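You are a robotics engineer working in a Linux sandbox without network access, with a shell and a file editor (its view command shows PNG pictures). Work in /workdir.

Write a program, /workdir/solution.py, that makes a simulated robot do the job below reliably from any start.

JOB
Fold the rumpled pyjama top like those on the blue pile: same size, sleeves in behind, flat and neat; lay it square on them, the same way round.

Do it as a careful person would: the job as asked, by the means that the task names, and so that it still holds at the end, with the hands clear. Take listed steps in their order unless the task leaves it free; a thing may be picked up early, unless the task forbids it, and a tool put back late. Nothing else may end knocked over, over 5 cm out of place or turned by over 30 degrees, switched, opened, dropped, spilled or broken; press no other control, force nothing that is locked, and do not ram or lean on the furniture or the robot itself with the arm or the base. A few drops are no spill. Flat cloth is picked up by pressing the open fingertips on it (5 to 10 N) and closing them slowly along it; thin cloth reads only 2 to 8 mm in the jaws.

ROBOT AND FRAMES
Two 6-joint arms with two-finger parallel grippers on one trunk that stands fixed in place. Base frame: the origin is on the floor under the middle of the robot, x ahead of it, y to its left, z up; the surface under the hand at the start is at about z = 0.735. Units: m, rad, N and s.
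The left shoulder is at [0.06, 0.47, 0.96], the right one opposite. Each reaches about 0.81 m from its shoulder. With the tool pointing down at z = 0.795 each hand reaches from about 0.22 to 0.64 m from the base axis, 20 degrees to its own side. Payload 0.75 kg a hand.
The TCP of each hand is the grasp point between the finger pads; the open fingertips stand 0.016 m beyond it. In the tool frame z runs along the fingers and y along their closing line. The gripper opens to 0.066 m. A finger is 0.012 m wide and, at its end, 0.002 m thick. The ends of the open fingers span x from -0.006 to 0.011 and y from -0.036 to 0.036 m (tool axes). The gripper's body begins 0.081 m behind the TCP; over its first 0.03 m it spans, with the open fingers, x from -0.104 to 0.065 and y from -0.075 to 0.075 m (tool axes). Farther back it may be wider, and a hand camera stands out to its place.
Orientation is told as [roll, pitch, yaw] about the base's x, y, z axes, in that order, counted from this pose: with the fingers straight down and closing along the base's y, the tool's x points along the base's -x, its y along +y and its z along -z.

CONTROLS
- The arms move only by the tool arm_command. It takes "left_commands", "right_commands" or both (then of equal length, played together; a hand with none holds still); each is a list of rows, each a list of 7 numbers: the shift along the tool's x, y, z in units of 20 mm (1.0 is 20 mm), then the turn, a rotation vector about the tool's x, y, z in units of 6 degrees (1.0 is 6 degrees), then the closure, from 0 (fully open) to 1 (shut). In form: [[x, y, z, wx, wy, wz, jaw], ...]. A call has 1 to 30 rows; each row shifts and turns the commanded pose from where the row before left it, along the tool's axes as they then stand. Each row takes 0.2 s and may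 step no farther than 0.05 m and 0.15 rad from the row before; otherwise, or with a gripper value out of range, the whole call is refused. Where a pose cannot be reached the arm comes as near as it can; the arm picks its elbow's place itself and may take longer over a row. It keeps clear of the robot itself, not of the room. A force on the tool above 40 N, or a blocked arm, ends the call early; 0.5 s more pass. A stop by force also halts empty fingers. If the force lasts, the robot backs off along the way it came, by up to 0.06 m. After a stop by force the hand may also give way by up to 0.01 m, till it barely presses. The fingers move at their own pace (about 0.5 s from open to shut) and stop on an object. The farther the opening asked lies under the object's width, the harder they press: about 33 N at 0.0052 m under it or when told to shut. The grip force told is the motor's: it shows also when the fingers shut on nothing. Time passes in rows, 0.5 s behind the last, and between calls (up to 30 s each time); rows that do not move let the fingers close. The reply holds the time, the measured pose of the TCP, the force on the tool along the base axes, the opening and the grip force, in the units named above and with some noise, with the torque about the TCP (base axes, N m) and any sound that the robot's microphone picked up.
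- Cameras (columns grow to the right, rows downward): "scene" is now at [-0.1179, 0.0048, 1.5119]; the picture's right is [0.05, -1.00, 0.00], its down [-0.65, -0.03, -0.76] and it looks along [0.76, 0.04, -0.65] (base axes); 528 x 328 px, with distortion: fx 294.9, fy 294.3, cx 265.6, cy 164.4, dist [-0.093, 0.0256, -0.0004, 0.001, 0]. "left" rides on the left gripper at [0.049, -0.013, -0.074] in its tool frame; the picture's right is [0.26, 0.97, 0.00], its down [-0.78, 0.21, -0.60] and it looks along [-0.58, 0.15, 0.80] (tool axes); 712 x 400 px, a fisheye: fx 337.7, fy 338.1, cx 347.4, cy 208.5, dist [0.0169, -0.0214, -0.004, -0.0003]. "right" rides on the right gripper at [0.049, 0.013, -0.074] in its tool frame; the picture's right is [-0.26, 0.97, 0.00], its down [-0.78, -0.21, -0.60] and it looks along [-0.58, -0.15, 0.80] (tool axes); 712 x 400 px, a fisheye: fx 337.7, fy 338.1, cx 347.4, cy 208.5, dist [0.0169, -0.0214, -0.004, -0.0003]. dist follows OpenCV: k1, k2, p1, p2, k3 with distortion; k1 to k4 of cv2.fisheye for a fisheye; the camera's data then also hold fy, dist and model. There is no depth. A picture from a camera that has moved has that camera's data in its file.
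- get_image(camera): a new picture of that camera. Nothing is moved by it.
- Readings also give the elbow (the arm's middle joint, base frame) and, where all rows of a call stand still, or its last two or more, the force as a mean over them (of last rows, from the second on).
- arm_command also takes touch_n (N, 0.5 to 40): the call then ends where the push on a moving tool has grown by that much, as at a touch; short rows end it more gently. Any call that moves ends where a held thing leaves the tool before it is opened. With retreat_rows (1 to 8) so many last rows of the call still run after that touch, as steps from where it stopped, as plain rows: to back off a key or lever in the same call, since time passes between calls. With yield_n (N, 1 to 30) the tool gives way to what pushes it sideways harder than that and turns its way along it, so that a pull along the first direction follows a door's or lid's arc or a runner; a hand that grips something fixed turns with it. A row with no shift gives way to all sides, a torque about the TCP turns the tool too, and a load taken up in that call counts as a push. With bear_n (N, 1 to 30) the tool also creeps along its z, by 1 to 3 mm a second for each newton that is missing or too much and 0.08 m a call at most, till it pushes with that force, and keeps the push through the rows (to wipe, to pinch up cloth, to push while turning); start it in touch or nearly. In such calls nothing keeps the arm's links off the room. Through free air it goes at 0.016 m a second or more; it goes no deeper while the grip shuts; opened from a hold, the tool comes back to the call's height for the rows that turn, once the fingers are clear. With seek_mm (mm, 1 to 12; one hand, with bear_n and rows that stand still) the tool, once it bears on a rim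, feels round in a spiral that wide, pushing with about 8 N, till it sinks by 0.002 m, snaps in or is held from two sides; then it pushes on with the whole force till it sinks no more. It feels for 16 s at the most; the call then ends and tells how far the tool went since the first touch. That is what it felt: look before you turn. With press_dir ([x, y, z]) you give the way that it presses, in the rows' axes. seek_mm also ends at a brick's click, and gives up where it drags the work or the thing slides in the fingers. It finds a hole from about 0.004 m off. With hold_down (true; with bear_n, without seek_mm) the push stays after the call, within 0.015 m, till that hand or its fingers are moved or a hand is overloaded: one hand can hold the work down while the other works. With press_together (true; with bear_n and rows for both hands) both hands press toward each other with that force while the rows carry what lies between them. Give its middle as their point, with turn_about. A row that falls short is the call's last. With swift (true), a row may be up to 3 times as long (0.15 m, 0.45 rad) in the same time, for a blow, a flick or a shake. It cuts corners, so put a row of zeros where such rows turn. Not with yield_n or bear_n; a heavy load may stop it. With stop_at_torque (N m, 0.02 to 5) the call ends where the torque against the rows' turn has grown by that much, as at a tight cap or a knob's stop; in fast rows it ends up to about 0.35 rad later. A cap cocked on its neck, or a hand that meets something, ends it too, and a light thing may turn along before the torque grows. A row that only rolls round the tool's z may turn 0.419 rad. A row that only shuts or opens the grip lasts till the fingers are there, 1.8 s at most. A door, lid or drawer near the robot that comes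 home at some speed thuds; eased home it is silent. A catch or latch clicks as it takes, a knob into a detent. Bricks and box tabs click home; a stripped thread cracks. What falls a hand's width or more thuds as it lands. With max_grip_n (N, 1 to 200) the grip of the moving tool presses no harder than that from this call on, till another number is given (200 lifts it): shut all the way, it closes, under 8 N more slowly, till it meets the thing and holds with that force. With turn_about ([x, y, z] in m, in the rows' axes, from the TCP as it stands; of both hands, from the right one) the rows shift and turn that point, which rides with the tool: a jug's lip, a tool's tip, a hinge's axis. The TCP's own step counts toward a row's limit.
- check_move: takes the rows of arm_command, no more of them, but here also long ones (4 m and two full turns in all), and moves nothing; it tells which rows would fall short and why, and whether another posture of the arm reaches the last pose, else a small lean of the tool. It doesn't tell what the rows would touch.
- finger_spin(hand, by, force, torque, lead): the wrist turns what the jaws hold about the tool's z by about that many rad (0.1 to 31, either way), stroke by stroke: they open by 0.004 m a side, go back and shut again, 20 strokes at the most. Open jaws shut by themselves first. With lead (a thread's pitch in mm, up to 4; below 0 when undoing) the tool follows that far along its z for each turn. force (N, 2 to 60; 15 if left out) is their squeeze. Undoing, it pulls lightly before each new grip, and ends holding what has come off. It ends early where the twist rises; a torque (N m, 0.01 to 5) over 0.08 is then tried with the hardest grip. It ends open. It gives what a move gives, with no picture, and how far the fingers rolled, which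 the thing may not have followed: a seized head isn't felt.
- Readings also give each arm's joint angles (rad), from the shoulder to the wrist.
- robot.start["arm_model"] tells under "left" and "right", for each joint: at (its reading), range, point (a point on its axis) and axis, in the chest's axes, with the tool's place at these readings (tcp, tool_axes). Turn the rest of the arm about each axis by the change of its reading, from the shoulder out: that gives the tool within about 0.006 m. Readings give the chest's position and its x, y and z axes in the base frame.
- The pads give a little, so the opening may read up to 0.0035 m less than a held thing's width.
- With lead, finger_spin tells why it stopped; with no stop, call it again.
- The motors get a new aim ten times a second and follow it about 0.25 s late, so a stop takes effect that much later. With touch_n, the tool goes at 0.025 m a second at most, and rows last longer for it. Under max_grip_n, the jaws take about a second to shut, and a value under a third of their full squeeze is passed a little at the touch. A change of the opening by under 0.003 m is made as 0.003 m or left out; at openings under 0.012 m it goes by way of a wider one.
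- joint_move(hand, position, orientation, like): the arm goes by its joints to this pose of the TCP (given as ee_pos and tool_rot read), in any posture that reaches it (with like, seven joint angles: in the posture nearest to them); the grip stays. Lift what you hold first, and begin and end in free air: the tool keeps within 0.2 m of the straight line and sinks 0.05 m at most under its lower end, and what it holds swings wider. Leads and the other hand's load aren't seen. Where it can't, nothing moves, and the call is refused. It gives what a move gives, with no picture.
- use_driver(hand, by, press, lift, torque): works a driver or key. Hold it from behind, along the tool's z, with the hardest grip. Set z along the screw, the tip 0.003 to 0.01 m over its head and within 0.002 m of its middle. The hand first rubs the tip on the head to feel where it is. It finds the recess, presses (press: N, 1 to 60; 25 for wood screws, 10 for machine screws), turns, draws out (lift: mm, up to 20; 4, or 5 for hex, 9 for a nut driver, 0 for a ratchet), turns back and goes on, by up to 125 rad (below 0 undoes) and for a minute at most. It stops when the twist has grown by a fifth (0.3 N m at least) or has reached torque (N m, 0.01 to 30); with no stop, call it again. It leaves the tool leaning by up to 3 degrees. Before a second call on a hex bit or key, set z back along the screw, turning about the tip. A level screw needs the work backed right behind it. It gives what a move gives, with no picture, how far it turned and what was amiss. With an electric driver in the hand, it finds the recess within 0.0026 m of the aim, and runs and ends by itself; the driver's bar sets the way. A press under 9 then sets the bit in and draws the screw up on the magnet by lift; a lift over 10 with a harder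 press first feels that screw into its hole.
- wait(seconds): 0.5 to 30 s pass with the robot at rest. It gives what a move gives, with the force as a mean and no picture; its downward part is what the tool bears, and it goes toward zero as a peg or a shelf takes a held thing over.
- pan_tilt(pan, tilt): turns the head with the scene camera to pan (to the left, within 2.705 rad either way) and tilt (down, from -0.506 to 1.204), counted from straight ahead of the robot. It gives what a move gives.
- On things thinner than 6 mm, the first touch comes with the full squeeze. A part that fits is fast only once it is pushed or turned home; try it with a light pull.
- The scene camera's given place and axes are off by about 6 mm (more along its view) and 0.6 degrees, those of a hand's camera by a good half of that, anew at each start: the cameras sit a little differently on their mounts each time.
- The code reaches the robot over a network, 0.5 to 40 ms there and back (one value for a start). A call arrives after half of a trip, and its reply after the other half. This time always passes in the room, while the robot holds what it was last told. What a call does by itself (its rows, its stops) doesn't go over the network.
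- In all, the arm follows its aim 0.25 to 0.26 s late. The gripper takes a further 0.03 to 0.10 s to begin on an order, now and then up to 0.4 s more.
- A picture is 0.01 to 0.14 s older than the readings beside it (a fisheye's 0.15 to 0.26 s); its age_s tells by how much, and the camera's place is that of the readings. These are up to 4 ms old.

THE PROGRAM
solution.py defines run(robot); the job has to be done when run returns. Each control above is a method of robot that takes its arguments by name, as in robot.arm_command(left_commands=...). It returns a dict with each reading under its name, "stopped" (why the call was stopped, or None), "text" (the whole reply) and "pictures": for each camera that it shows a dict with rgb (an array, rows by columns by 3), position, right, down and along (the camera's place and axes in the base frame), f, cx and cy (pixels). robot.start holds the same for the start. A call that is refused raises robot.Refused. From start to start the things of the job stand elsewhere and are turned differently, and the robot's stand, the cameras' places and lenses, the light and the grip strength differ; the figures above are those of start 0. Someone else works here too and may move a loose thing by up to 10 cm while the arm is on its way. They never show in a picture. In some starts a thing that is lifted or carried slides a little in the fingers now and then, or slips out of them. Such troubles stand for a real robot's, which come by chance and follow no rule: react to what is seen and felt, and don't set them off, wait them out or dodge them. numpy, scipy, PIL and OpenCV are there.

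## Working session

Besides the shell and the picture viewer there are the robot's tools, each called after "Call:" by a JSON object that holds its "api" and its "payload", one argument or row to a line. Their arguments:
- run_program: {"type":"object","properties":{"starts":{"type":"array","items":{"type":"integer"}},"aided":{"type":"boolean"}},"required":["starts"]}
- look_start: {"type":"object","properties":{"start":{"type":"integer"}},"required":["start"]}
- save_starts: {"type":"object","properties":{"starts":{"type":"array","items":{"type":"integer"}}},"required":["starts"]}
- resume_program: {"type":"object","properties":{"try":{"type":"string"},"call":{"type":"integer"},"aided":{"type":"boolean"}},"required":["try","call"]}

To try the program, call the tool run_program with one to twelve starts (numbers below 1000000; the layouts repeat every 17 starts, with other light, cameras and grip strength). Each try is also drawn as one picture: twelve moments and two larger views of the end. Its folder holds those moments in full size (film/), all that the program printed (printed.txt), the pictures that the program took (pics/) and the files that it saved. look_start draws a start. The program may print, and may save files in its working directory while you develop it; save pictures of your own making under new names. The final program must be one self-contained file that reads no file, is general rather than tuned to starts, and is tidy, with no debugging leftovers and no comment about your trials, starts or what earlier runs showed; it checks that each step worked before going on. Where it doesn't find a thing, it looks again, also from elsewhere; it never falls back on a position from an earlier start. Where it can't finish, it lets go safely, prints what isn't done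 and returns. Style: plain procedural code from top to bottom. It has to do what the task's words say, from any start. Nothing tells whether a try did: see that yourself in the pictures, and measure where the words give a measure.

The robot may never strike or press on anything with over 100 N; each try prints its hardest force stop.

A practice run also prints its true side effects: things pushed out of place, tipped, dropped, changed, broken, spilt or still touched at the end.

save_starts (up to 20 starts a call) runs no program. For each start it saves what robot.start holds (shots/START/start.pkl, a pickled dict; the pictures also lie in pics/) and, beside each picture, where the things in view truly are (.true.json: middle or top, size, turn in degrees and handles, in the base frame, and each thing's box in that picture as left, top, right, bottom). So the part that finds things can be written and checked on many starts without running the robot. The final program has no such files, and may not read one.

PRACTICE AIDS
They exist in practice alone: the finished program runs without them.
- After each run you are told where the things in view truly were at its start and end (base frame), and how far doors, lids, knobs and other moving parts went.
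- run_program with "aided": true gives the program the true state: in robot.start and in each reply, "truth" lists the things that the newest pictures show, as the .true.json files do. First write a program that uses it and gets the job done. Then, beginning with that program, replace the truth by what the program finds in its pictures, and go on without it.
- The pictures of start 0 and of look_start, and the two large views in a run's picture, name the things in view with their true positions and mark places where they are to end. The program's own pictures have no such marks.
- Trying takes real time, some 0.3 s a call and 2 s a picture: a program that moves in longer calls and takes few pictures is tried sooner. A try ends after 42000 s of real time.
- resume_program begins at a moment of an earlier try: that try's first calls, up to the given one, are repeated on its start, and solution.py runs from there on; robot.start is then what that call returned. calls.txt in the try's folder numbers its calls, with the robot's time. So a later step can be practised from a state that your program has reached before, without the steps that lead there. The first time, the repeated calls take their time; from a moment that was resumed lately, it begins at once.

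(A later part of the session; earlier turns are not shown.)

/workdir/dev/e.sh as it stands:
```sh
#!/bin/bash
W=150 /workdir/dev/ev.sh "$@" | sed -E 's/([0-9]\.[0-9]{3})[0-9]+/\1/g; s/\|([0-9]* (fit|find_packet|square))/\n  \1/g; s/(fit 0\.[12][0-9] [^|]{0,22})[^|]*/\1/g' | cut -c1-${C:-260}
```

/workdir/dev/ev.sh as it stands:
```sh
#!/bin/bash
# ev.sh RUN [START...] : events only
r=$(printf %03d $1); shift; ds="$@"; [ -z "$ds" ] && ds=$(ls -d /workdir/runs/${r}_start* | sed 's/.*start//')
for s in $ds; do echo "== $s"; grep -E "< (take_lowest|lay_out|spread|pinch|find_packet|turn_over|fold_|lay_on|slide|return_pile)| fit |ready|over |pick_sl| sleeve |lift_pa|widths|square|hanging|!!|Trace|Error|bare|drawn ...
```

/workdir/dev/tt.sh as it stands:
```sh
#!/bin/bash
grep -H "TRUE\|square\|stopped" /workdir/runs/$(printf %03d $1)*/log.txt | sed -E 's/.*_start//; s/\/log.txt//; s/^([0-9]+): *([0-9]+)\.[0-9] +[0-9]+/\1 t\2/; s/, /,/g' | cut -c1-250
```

```bash
cd /workdir/dev; C=270 ./e.sh 47; ./tt.sh 47 | grep -E "^(86|94|96) .*(TRUE laid|square)|stopped" | cut -c1-260
```

```text
== 106
25 tl=0.248|41 tl=0.432|45 hanging 0.288 0.165|47 hanging 0.317 0.214|56 lay_out=right
  56 fit 0.36 [0.448 -0.089] -50 [1.014 1.012] hem-1:0.0 hem1:0.0 nec-1:0.7 sho-1:0.0 sid-1:0.0 sid1:0.5 sle-1:0.0|76 draw_over=None
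  79 fit 0.71 [0.388 -0.232] -84 [1.014 0.96 ] hem-1:0.9 nec-1:0.5 sle1:0.1|100 draw_over=None
  103 fit 0.90 [0.401 -0.246] -85 [1.017 0.988] hem-1:0.9 hem1:0.9 sle1:0.8
  126 fit 0.91 [0.41 -0.242] -88 [1.007 0.994]|126 widths [0.19 0.182 0.174 0.17 0.168] [0.098 0.092]|139 drawn [-0.004 0.153] {'left': array([0.474, -0.006]), 'right': array([0.352, -0.019])}
  151 find_packet={centre:[0.41 0.016], angle:-1.573, size:[0.216 0.184], fill:0.979}|156 bare 0 1399|162 slide={centre:[0.475 -0.137], angle:-3.068}
  165 find_packet={centre:[0.493 -0.141], angle:-3.172, size:[0.22 0.188], fill:0.984}|168 bare 101 1487|174 slide={centre:[0.421 0.106], angle:0.085}
  177 find_packet={centre:[0.493 -0.141], angle:-3.172, size:[0.22 0.188], fill:0.984}|192 bare 1 1252|194 lift_packet=|202 over 0.000 [[0, 0, 10, 13, 10, 0, 0], [0, 3, 3, 4, 5, 5, 5], [0, 0, 1, 0, 0, 0, 0], [0, 7, 8, 4, 0, 0, 0]]
  220 square [-0.006 0.004] 0.0 [[18, 25, 20, 6, 8, 13, 12], [7, 7, 5, 5, 6, 7, 7], [0, 0, 1, -1, -2, -1, 0], [-1, 8, 7, 4, -1, -2, -4]]|232 !! stopped in row 2 (right hand): the held thing left the tool; the commanded pose is now the measured one|249 bare 2 1171|256 sl
== 109
27 tl=0.229|41 tl=0.447|45 hanging 0.334 0.238|47 hanging 0.353 0.230|57 lay_out=right
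  57 fit 0.48 [0.52 -0.104] -45 [1.018 1.003] hem-1:0.0 hem1:0.0 sid-1:0.0 sid1:0.7 sle-1:0.2|68 !! stopped in row 4 (right hand): the force on the tool passed its limit at 40 N (the readings are from after the stop); the commanded pose is now |82 draw_over=None
  85 fit 0.81 [0.399 -0.226] -91 [1.004 0.978] hem1:0.9 nec-1:0.5 sid-1:0.9 sle1:0.9|104 draw_over=None
  108 fit 0.48 [0.391 -0.254] -86 [0.983 0.976] hem-1:0.5 hem1:0.3 sho-1:0.8 sho1:0.9 sid1:0.0 sle1:0.5|143 tl=0.170|157 tl=0.415|161 hanging 0.291 0.043|177 tl=0.382|181 hanging 0.310 0.068|196 tl=0.420|200 hanging 0.334 0.077|214 spread=F|
== 86
29 tl=0.263|43 tl=0.432|47 hanging 0.357 0.256|49 hanging 0.366 0.238|58 lay_out=right
  58 fit 0.40 [0.459 -0.159] -44 [1.015 1.008] hem-1:0.0 hem1:0.0 sid-1:0.0 sid1:0.6 sle-1:0.1|77 draw_over=None
  81 fit 0.86 [0.376 -0.267] -89 [1.014 0.951] sle1:0.8|102 draw_over=None
  105 fit 0.89 [0.373 -0.279] -89 [1.012 0.981] sle1:0.7
  128 fit 0.95 [0.388 -0.274] -90 [0.994 0.982] hem-1:0.9 hem1:0.9|128 widths [0.172 0.174 0.172 0.17 0.16 ] [0.086 0.088]|141 drawn [-0.01 0.155] {'left': array([0.443, -0.037]), 'right': array([0.328, -0.046])}
  152 find_packet={centre:[0.389 -0.021], angle:-1.690, size:[0.221 0.17 ], fill:0.977}|156 bare 0 1364|163 slide={centre:[0.432 -0.141], angle:-3.086}
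  165 find_packet={centre:[0.434 -0.141], angle:-3.173, size:[0.223 0.175], fill:0.972}|169 bare 41 1236|175 slide={centre:[0.387 0.105], angle:0.072}
  178 find_packet={centre:[0.435 -0.141], angle:-3.173, size:[0.223 0.175], fill:0.973}|192 bare 0 1031|194 lift_packet=|202 over -0.002 [[0, 0, 0, 0, 0, 0, 0], [0, 0, 0, 0, 0, 0, 1], [0, 0, 0, 0, 0, 0, 0], [1, 5, 2, 0, 0, 0, 0]]
  220 square [-0.003 0.01 ] 0.0 [[10, 8, 3, 4, 2, -2, 0], [-4, -2, -1, 0, 1, 1, 2], [-10, -12, -12, -9, -10, -9, -10], [5, 5, 3, 0, -3, -3, -4]]|249 bare 2 1152|256 slide={centre:[0.539 0.41 ], angle:-0.188}|279 tl=0.187|294 tl=0.353|313 tl=0.351|334 tl=0.427|338 hangin
  349 fit 0.40 [0.442 -0.111] -33 [1.008 1.022] hem-1:0.0 hem1:0.0 sid-1:0.0 sid1:0.3 sle-1:0.1|369 draw_over=None
  372 fit 0.69 [0.356 -0.275] -90 [1.011 0.958] hem-1:0.3 hem1:0.8 nec-1:0.7 sho-1:0.8 sid-1:0.9 sle1:0.9|
== 88
27 tl=0.283|46 tl=0.426|50 hanging 0.333 0.241|52 hanging 0.349 0.238|61 lay_out=right
  61 fit 0.42 [0.453 -0.161] -45 [1.016 1.022] hem-1:0.0 hem1:0.0 sid-1:0.0 sid1:0.6 sle-1:0.1|81 draw_over=None
  84 fit 0.77 [0.354 -0.297] -92 [1.011 0.994] hem-1:0.8 hem1:0.9 nec-1:0.6 sle1:0.9|105 draw_over=None
  109 fit 0.95 [0.356 -0.272] -93 [1.015 0.999] sid1:0.9 sle1:0.9
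  131 fit 0.93 [0.372 -0.265] -94 [0.981 1.003]|131 widths [0.156 0.161 0.165 0.169 0.172] [0.089 0.069]|176 tl=0.304|191 tl=0.376|195 hanging 0.287 0.046|211 tl=0.449|215 hanging 0.353 0.248|217 hanging 0.359 0.261|226 lay_out=right
  226 fit 0.33 [0.384 -0.136] -44 [1.007 1.038] hem-1:0.0 hem1:0.0 sho-1:0.0 sid-1:0.0 sid1:0.2 sle-1:0.0|239 hanging 0.264 0.272|249 lay_out=right
  249 fit 0.25 [0.374 -0.323] -99 [0.|261 hanging 0.339 0.293|271 lay_out=right
  271 fit 0.38 [0.406 -0.159] -39 [0.996 1.008] hem-1:0.0 hem1:0.0 sid-1:0.0 sid1:0.2 sle-1:0.2
  271 fit 0.37 [0.406 -0.159] -39 [0.996 1.01 ] hem-1:0.0 hem1:0.0 sid-1:0.0 sid1:0.2 sle-1:0.2|280 spread=F|
== 94
27 tl=0.258|41 tl=0.427|45 hanging 0.338 0.244|48 hanging 0.362 0.250|57 lay_out=right
  57 fit 0.46 [0.47 -0.127] -43 [1.018 1.029] hem-1:0.0 hem1:0.0 sid-1:0.0 sid1:0.6 sle-1:0.2|77 draw_over=None
  80 fit 0.76 [0.365 -0.267] -90 [1.019 1.005] hem1:0.9|101 draw_over=None
  105 fit 0.92 [0.362 -0.279] -90 [1.019 1.01 ] sle1:0.9
  127 fit 0.96 [0.382 -0.283] -90 [0.981 1.013] hem-1:0.9|127 widths [0.17 0.166 0.168 0.168 0.164] [0.097 0.073]|140 drawn [-0.009 0.157] {'left': array([0.441, -0.049]), 'right': array([0.324, -0.058])}
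  150 find_packet={centre:[0.382 -0.016], angle:-1.674, size:[0.223 0.167], fill:0.979}|155 bare 0 1346|162 slide={centre:[0.432 -0.139], angle:-3.071}
  165 find_packet={centre:[0.435 -0.141], angle:-3.141, size:[0.231 0.169], fill:0.976}|168 bare 53 1298|175 slide={centre:[0.388 0.105], angle:0.088}
  178 find_packet={centre:[0.436 -0.141], angle:-3.141, size:[0.233 0.169], fill:0.969}|192 bare 0 1015|194 lift_packet=|202 over -0.001 [[0, 0, 0, 1, 0, 0, 0], [0, 0, 0, 0, 0, 0, 0], [0, 0, 0, 0, 0, 0, 0], [0, 3, 1, 0, 0, 0, 0]]
  219 square [0.002 -0.001] 0.0 [[27, 1, 4, 9, 14, 12, 0], [-2, -3, -2, -3, -3, -3, -2], [-2, -2, -2, -2, -1, 0, -1], [-1, 5, 1, -1, -2, -3, -4]]|249 bare 0 1001|256 slide={centre:[0.512 0.441], angle:-0.329}|286 tl=0.167|301 tl=0.397|305 hanging 0.316 0.182|307 hanging
  316 fit 0.20 [0.199 -0.215] -106 [0|329 hanging 0.244 0.152|339 lay_out=right
  339 fit 0.20 [0.664 -0.114] -10 [1.|351 hanging 0.296 0.153|361 lay_out=right
  361 fit 0.20 [0.18 -0.223] -91 [1.0|370 spread=F|
== 96
30 tl=0.259|44 tl=0.420|48 hanging 0.352 0.252|51 hanging 0.352 0.248|60 lay_out=right
  60 fit 0.42 [0.442 -0.151] -42 [1.017 0.995] hem-1:0.0 hem1:0.0 sho-1:0.9 sid-1:0.0 sid1:0.5 sle-1:0.2|79 draw_over=None
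  82 fit 0.72 [0.371 -0.279] -86 [1.008 0.944] hem-1:0.5 hem1:0.9 nec-1:0.5 nec1:0.6 sle1:0.4|106 draw_over=None
  110 fit 0.94 [0.365 -0.268] -89 [0.992 0.998] sle1:0.9
  132 fit 0.91 [0.387 -0.262] -90 [1.008 1.003] hem1:0.8|132 widths [0.184 0.176 0.174 0.164 0.158] [0.091 0.093]|146 drawn [0. 0.14] {'left': array([0.454, -0.044]), 'right': array([0.342, -0.053])}
  156 find_packet={centre:[0.394 -0.028], angle:-1.759, size:[0.217 0.176], fill:0.978}|161 bare 0 1330|167 slide={centre:[0.432 -0.14 ], angle:-3.075}
  170 find_packet={centre:[0.446 -0.158], angle:-3.162, size:[0.222 0.178], fill:0.974}|173 bare 75 1284|179 slide={centre:[0.388 0.102], angle:0.076}
  182 find_packet={centre:[0.446 -0.158], angle:-3.162, size:[0.222 0.179], fill:0.973}|196 bare 0 966|198 lift_packet=|206 over 6.306e-05 [[0, 0, 0, 2, 0, 0, 0], [0, 0, 0, 0, 2, 3, 2], [0, 0, 0, 0, 0, 0, 0], [0, 5, 2, 0, 0, 0, 0]]
  223 square [-0.005 0.011] 0.0 [[18, 18, 8, 12, 11, 9, 8], [2, 2, 3, 3, 4, 6, 4], [-3, -2, -1, -2, 1, 0, -2], [5, 5, 3, -1, -4, -3, -5]]|252 bare 10 1103|258 slide={centre:[0.455 0.365], angle:-0.198}|283 tl=0.168|302 tl=0.310|316 tl=0.357|334 tl=0.373|338 hanging 0.25
  349 fit 0.19 [0.364 -0.263] -104 [1|361 hanging 0.305 0.159|371 lay_out=right
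  371 fit 0.17 [0.33 -0.254] -108 [0.|382 hanging 0.381 0.159|391 lay_out=right
  391 fit 0.17 [0.337 -0.25 ] -105 [1|400 spread=F|
106 t232   #145 3  r[0.438 0.098 0.809] e[ 9. -3.  9.] F[-6. -7.  1.] w19.6 q4=0.0 !! stopped in row 2 (right hand): the held thing left the tool; the commanded pose is now the measured one
109 t68   #51 4  r[ 0.566 -0.016  0.757] e[4. 3. 5.] F[3. 2. 2.] w42.8 q4=0.3 !! stopped in row 4 (right hand): the force on the tool passed its limit at 40 N (the readings are from after the stop); the commanded pose is now the measured one
86 t220 square [-0.003  0.01 ] 0.0 [[10,8,3,4,2,-2,0],[-4,-2,-1,0,1,1,2],[-10,-12,-12,-9,-10,-9,-10],[5,5,3,0,-3,-3,-4]]
86 t225 TRUE laid centre [-20,-2,15] top 39 corners [[-108,-97,14],[-105,90,18],[75,84,13],[78,-83,6]] neck [84,-6,14] hem [66,40,16] [72,-16,9] 0.24
94 t219 square [ 0.002 -0.001] 0.0 [[27,1,4,9,14,12,0],[-2,-3,-2,-3,-3,-3,-2],[-2,-2,-2,-2,-1,0,-1],[-1,5,1,-1,-2,-3,-4]]
94 t225 TRUE laid centre [-11,-5,15] top 42 corners [[-102,70,7],[-97,-80,27],[79,89,10],[94,-80,11]] neck [94,-16,13] hem [75,23,6] [88,-13,12] 0.23
96 t223 square [-0.005  0.011] 0.0 [[18,18,8,12,11,9,8],[2,2,3,3,4,6,4],[-3,-2,-1,-2,1,0,-2],[5,5,3,-1,-4,-3,-5]]
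96 t228 TRUE laid centre [-11,-2,13] top 38 corners [[-97,-96,17],[-97,90,13],[90,76,4],[96,-82,12]] neck [94,-5,19] hem [75,22,7] [94,-15,9] 0.25
```

```bash
cd /workdir/dev; python3 fv.py 47 86 94 96 106; grep -h "TRUE" ../runs/047_start106/log.txt | cut -c1-220
```

```text
(1600, 1362, 3)
 206.2  2020 TRUE wiped centre [-5, 1, 13] top 56 corners [[-98, 96, 7], [-93, -99, 14], [90, -83, 4], [102, 80, 6]] neck [93, -5, 10] hem [91, 36, 9] [87, -32, 24] 0.25
 225.6  2101 TRUE laid centre [-5, 1, 13] top 38 corners [[-98, 96, 7], [-93, -99, 14], [89, -84, 3], [102, 81, 6]] neck [94, -6, 7] hem [91, 36, 9] [88, -32, 18] 0.25
```

View /workdir/pics/a.png

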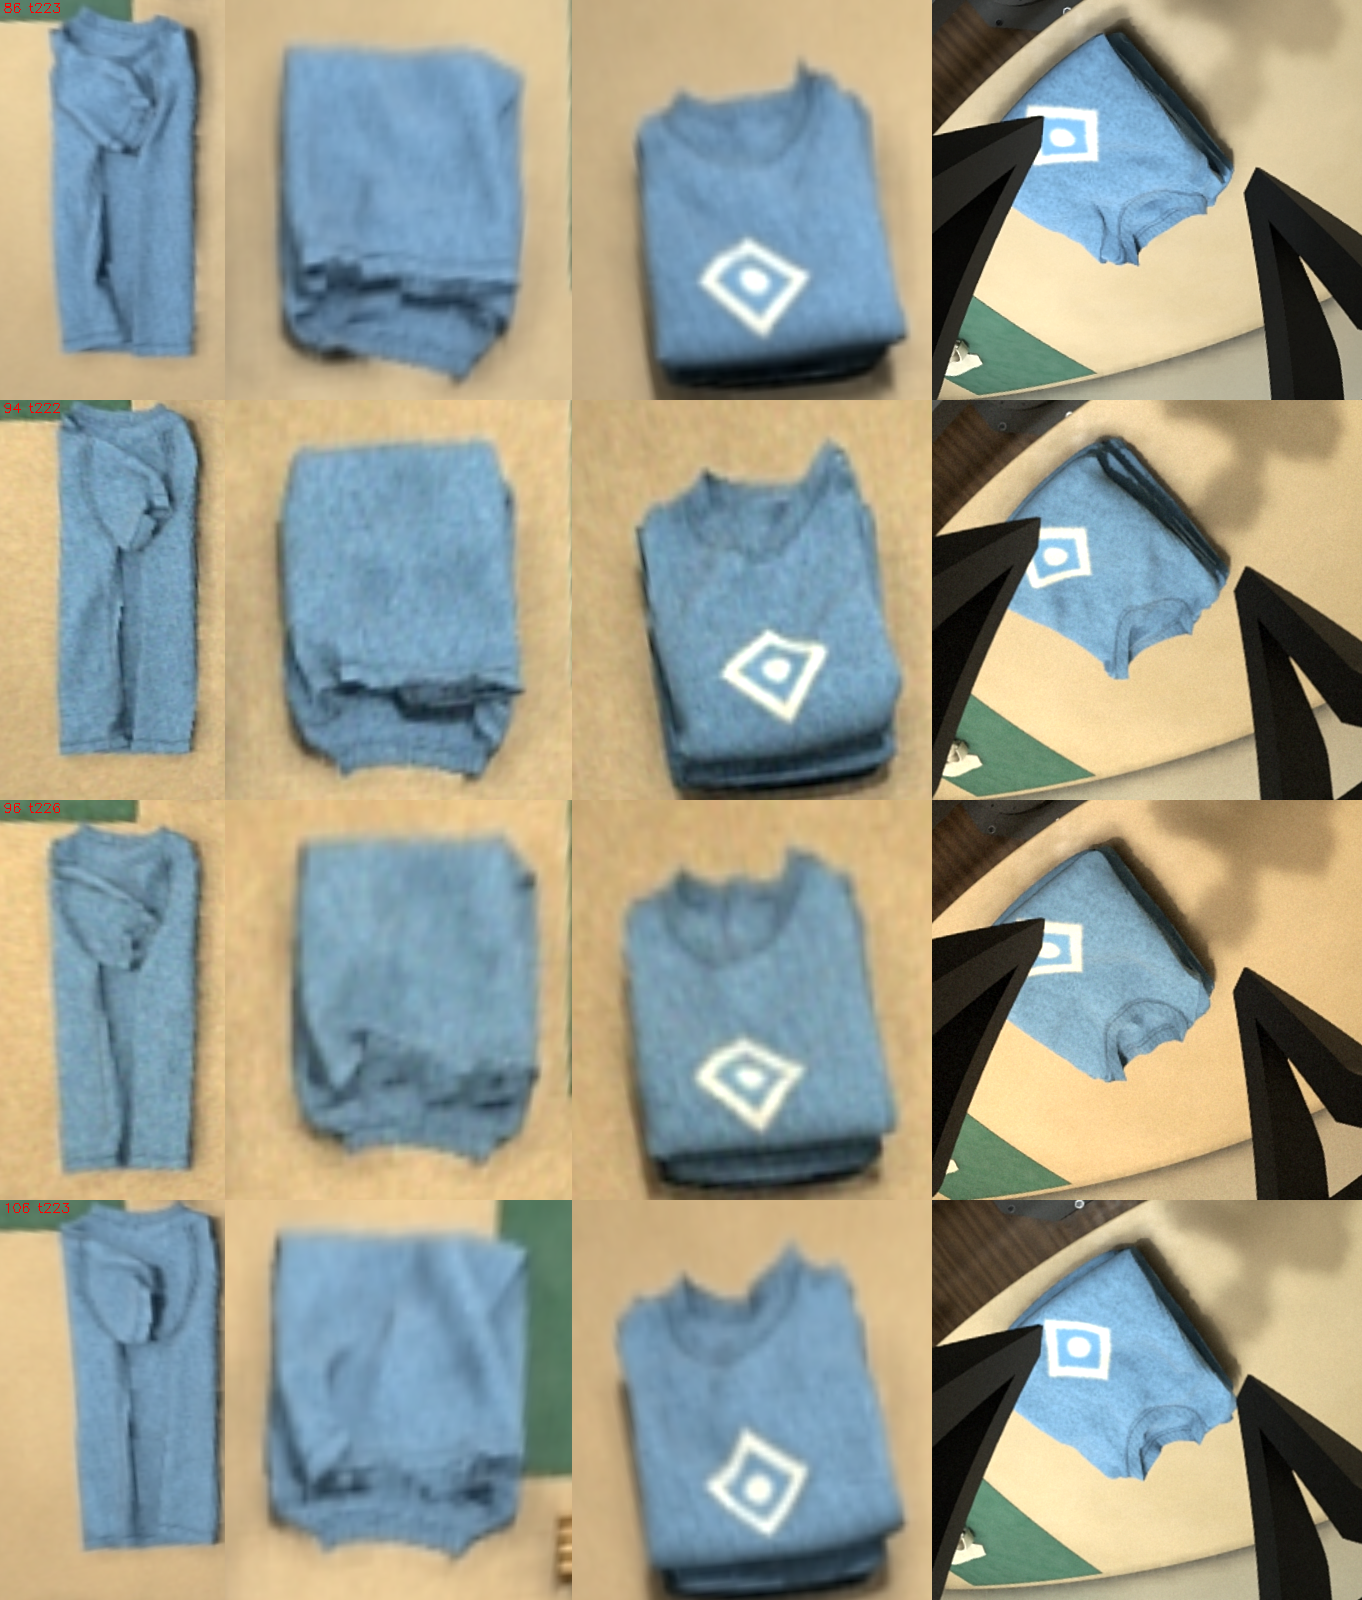

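```bash
cd /workdir/dev; ls; cat build.sh; wc -l p*_*.py; cat xt.py; cat xv.py; cat x16.py
```

```text
air.py
air2.py
all.py
base0.py
base1.py
build.sh
e.sh
ev.sh
fake.py
fits.py
fr.py
fr2.py
fr3.py
fv.py
grid.py
hang.py
hh.py
hl.py
hooks.py
hv.py
lg.sh
look.py
lv.py
mont.py
nk.py
offs.py
old
p1_core.py
p2_table.py
p2_zfit.py
p3_air.py
p4_pinch.py
p5_fold.py
p6_pile.py
p8_begin.py
pk.py
plot.py
pw.py
raw.py
rl.sh
seq.py
sim1.py
sim2.py
sim3.py
sim4.py
sim5.py
sim6.py
sm.sh
sub.py
sv.py
sw.py
sw2.py
te.py
tr.py
tst.py
tt.sh
tv.py
two.py
undef.py
x10.py
x11.py
x12.py
x13.py
x14.py
x15.py
x16.py
x4.py
x5.py
x6.py
x7.py
x8.py
x9.py
xc.py
xr.py
xt.py
xv.py
zoom.py
#!/bin/bash
cd /workdir/dev; cat p[0-8]_*.py "$@" hooks.py > ../solution.py; python3 -m py_compile ../solution.py
  372 p1_core.py
  169 p2_table.py
  123 p2_zfit.py
  194 p3_air.py
  146 p4_pinch.py
  195 p5_fold.py
  213 p6_pile.py
  120 p8_begin.py
 1532 total


TRACE = ['pick_heap', 'lowest_from_hand', 'find_lowest', 'take_lowest', 'shake_out', 'lay_out', 'draw_over', 'spread', 'lift_packet', 'find_again', 'pinch', 'find_packet', 'turn_over', 'fold_side', 'fold_hem_over', 'lay_on_pile', 'slide', 'return_pile']
def note_view(hands=()):
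    picture('scene')
    for h in hands: picture(h)
def tell(fit):
    note('fit', f"{fit['score']:.2f}", fit['nape'], round(np.degrees(fit['angle'])), fit['scale'], ' '.join(f'{k[0][:3]}{k[1]}:{v:.1f}' for k, v in sorted(fit['shows'].items())), 'lane', np.array(state['lane']), 'mount', state['mount'])
import os as _os
def ticket(variants):
    for k in range(100):
        try:
            _os.mkdir(f'/tmp/tickets/{k}'); break
        except FileExistsError: pass
        except Exception as e:
            print('ticket', e); k = 0; break
    print('variant', k, variants[k % len(variants)])
    return variants[k % len(variants)]
def inspect():
    c = state['pile']['centre']
    p = at(c - 0.13 * direction(arm_heading('left', c)), 0.99)
    follow({'left': (p, tilted(0.0), 0.0)}, rest=1); picture('left')
    park()
def true_state(label):
    state.pop('truth', None); turn_head(0.1, 0.85)
    picture('scene')
    if 'truth' not in state: return
    T = state['truth']; p = max(state['true_pile'], key=lambda p: p['centre'][2])
    a = np.radians(p['yaw'] + 90); A = np.array([[np.cos(a), np.sin(a)], [-np.sin(a), np.cos(a)]])
    f = lambda q: np.round(np.append(A @ (np.array(q[:2]) - p['centre'][:2]), q[2] - 0.777) * 1000).astype(int).tolist()
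    note('TRUE', label, 'centre', f(T['centre']), 'top', round((T['top_z'] - 0.777) * 1000), 'corners', sorted(f(c) for c in T['corners']), 'neck', f(T['neck']), 'hem', f(T['own_corners'][0]), f(T['own_corners'][1]), T['lies_open'])
def side_view(c=None):
    c = state['pile']['centre'] if c is None else c
    p = np.array([c[0] - 0.075, c[1] - 0.19, 0.805])
    follow({'right': (p + 0.12 * UP, tilted(0.9), 0.0)}, {'right': (p, tilted(0.9), 0.0)}, rest=1); picture('right')
    rise(['right'], 0.12)
PATIENCE = 200


def run(robot):
    begin(robot)
    for _ in range(ATTEMPTS):
        done = fold_and_stack()
        if state['stacked'] or state["reading"]["t"] > PATIENCE:
            break
    true_state('laid'); print('done', done)
    if state['stacked'] and state["reading"]["t"] < 300:
        note('take_off', take_off_pile())
        make_room()
        if spread():
            view = survey(); tell(fit_top(view["mask"], (NEAR,), COLLAR_RIGHT))
```

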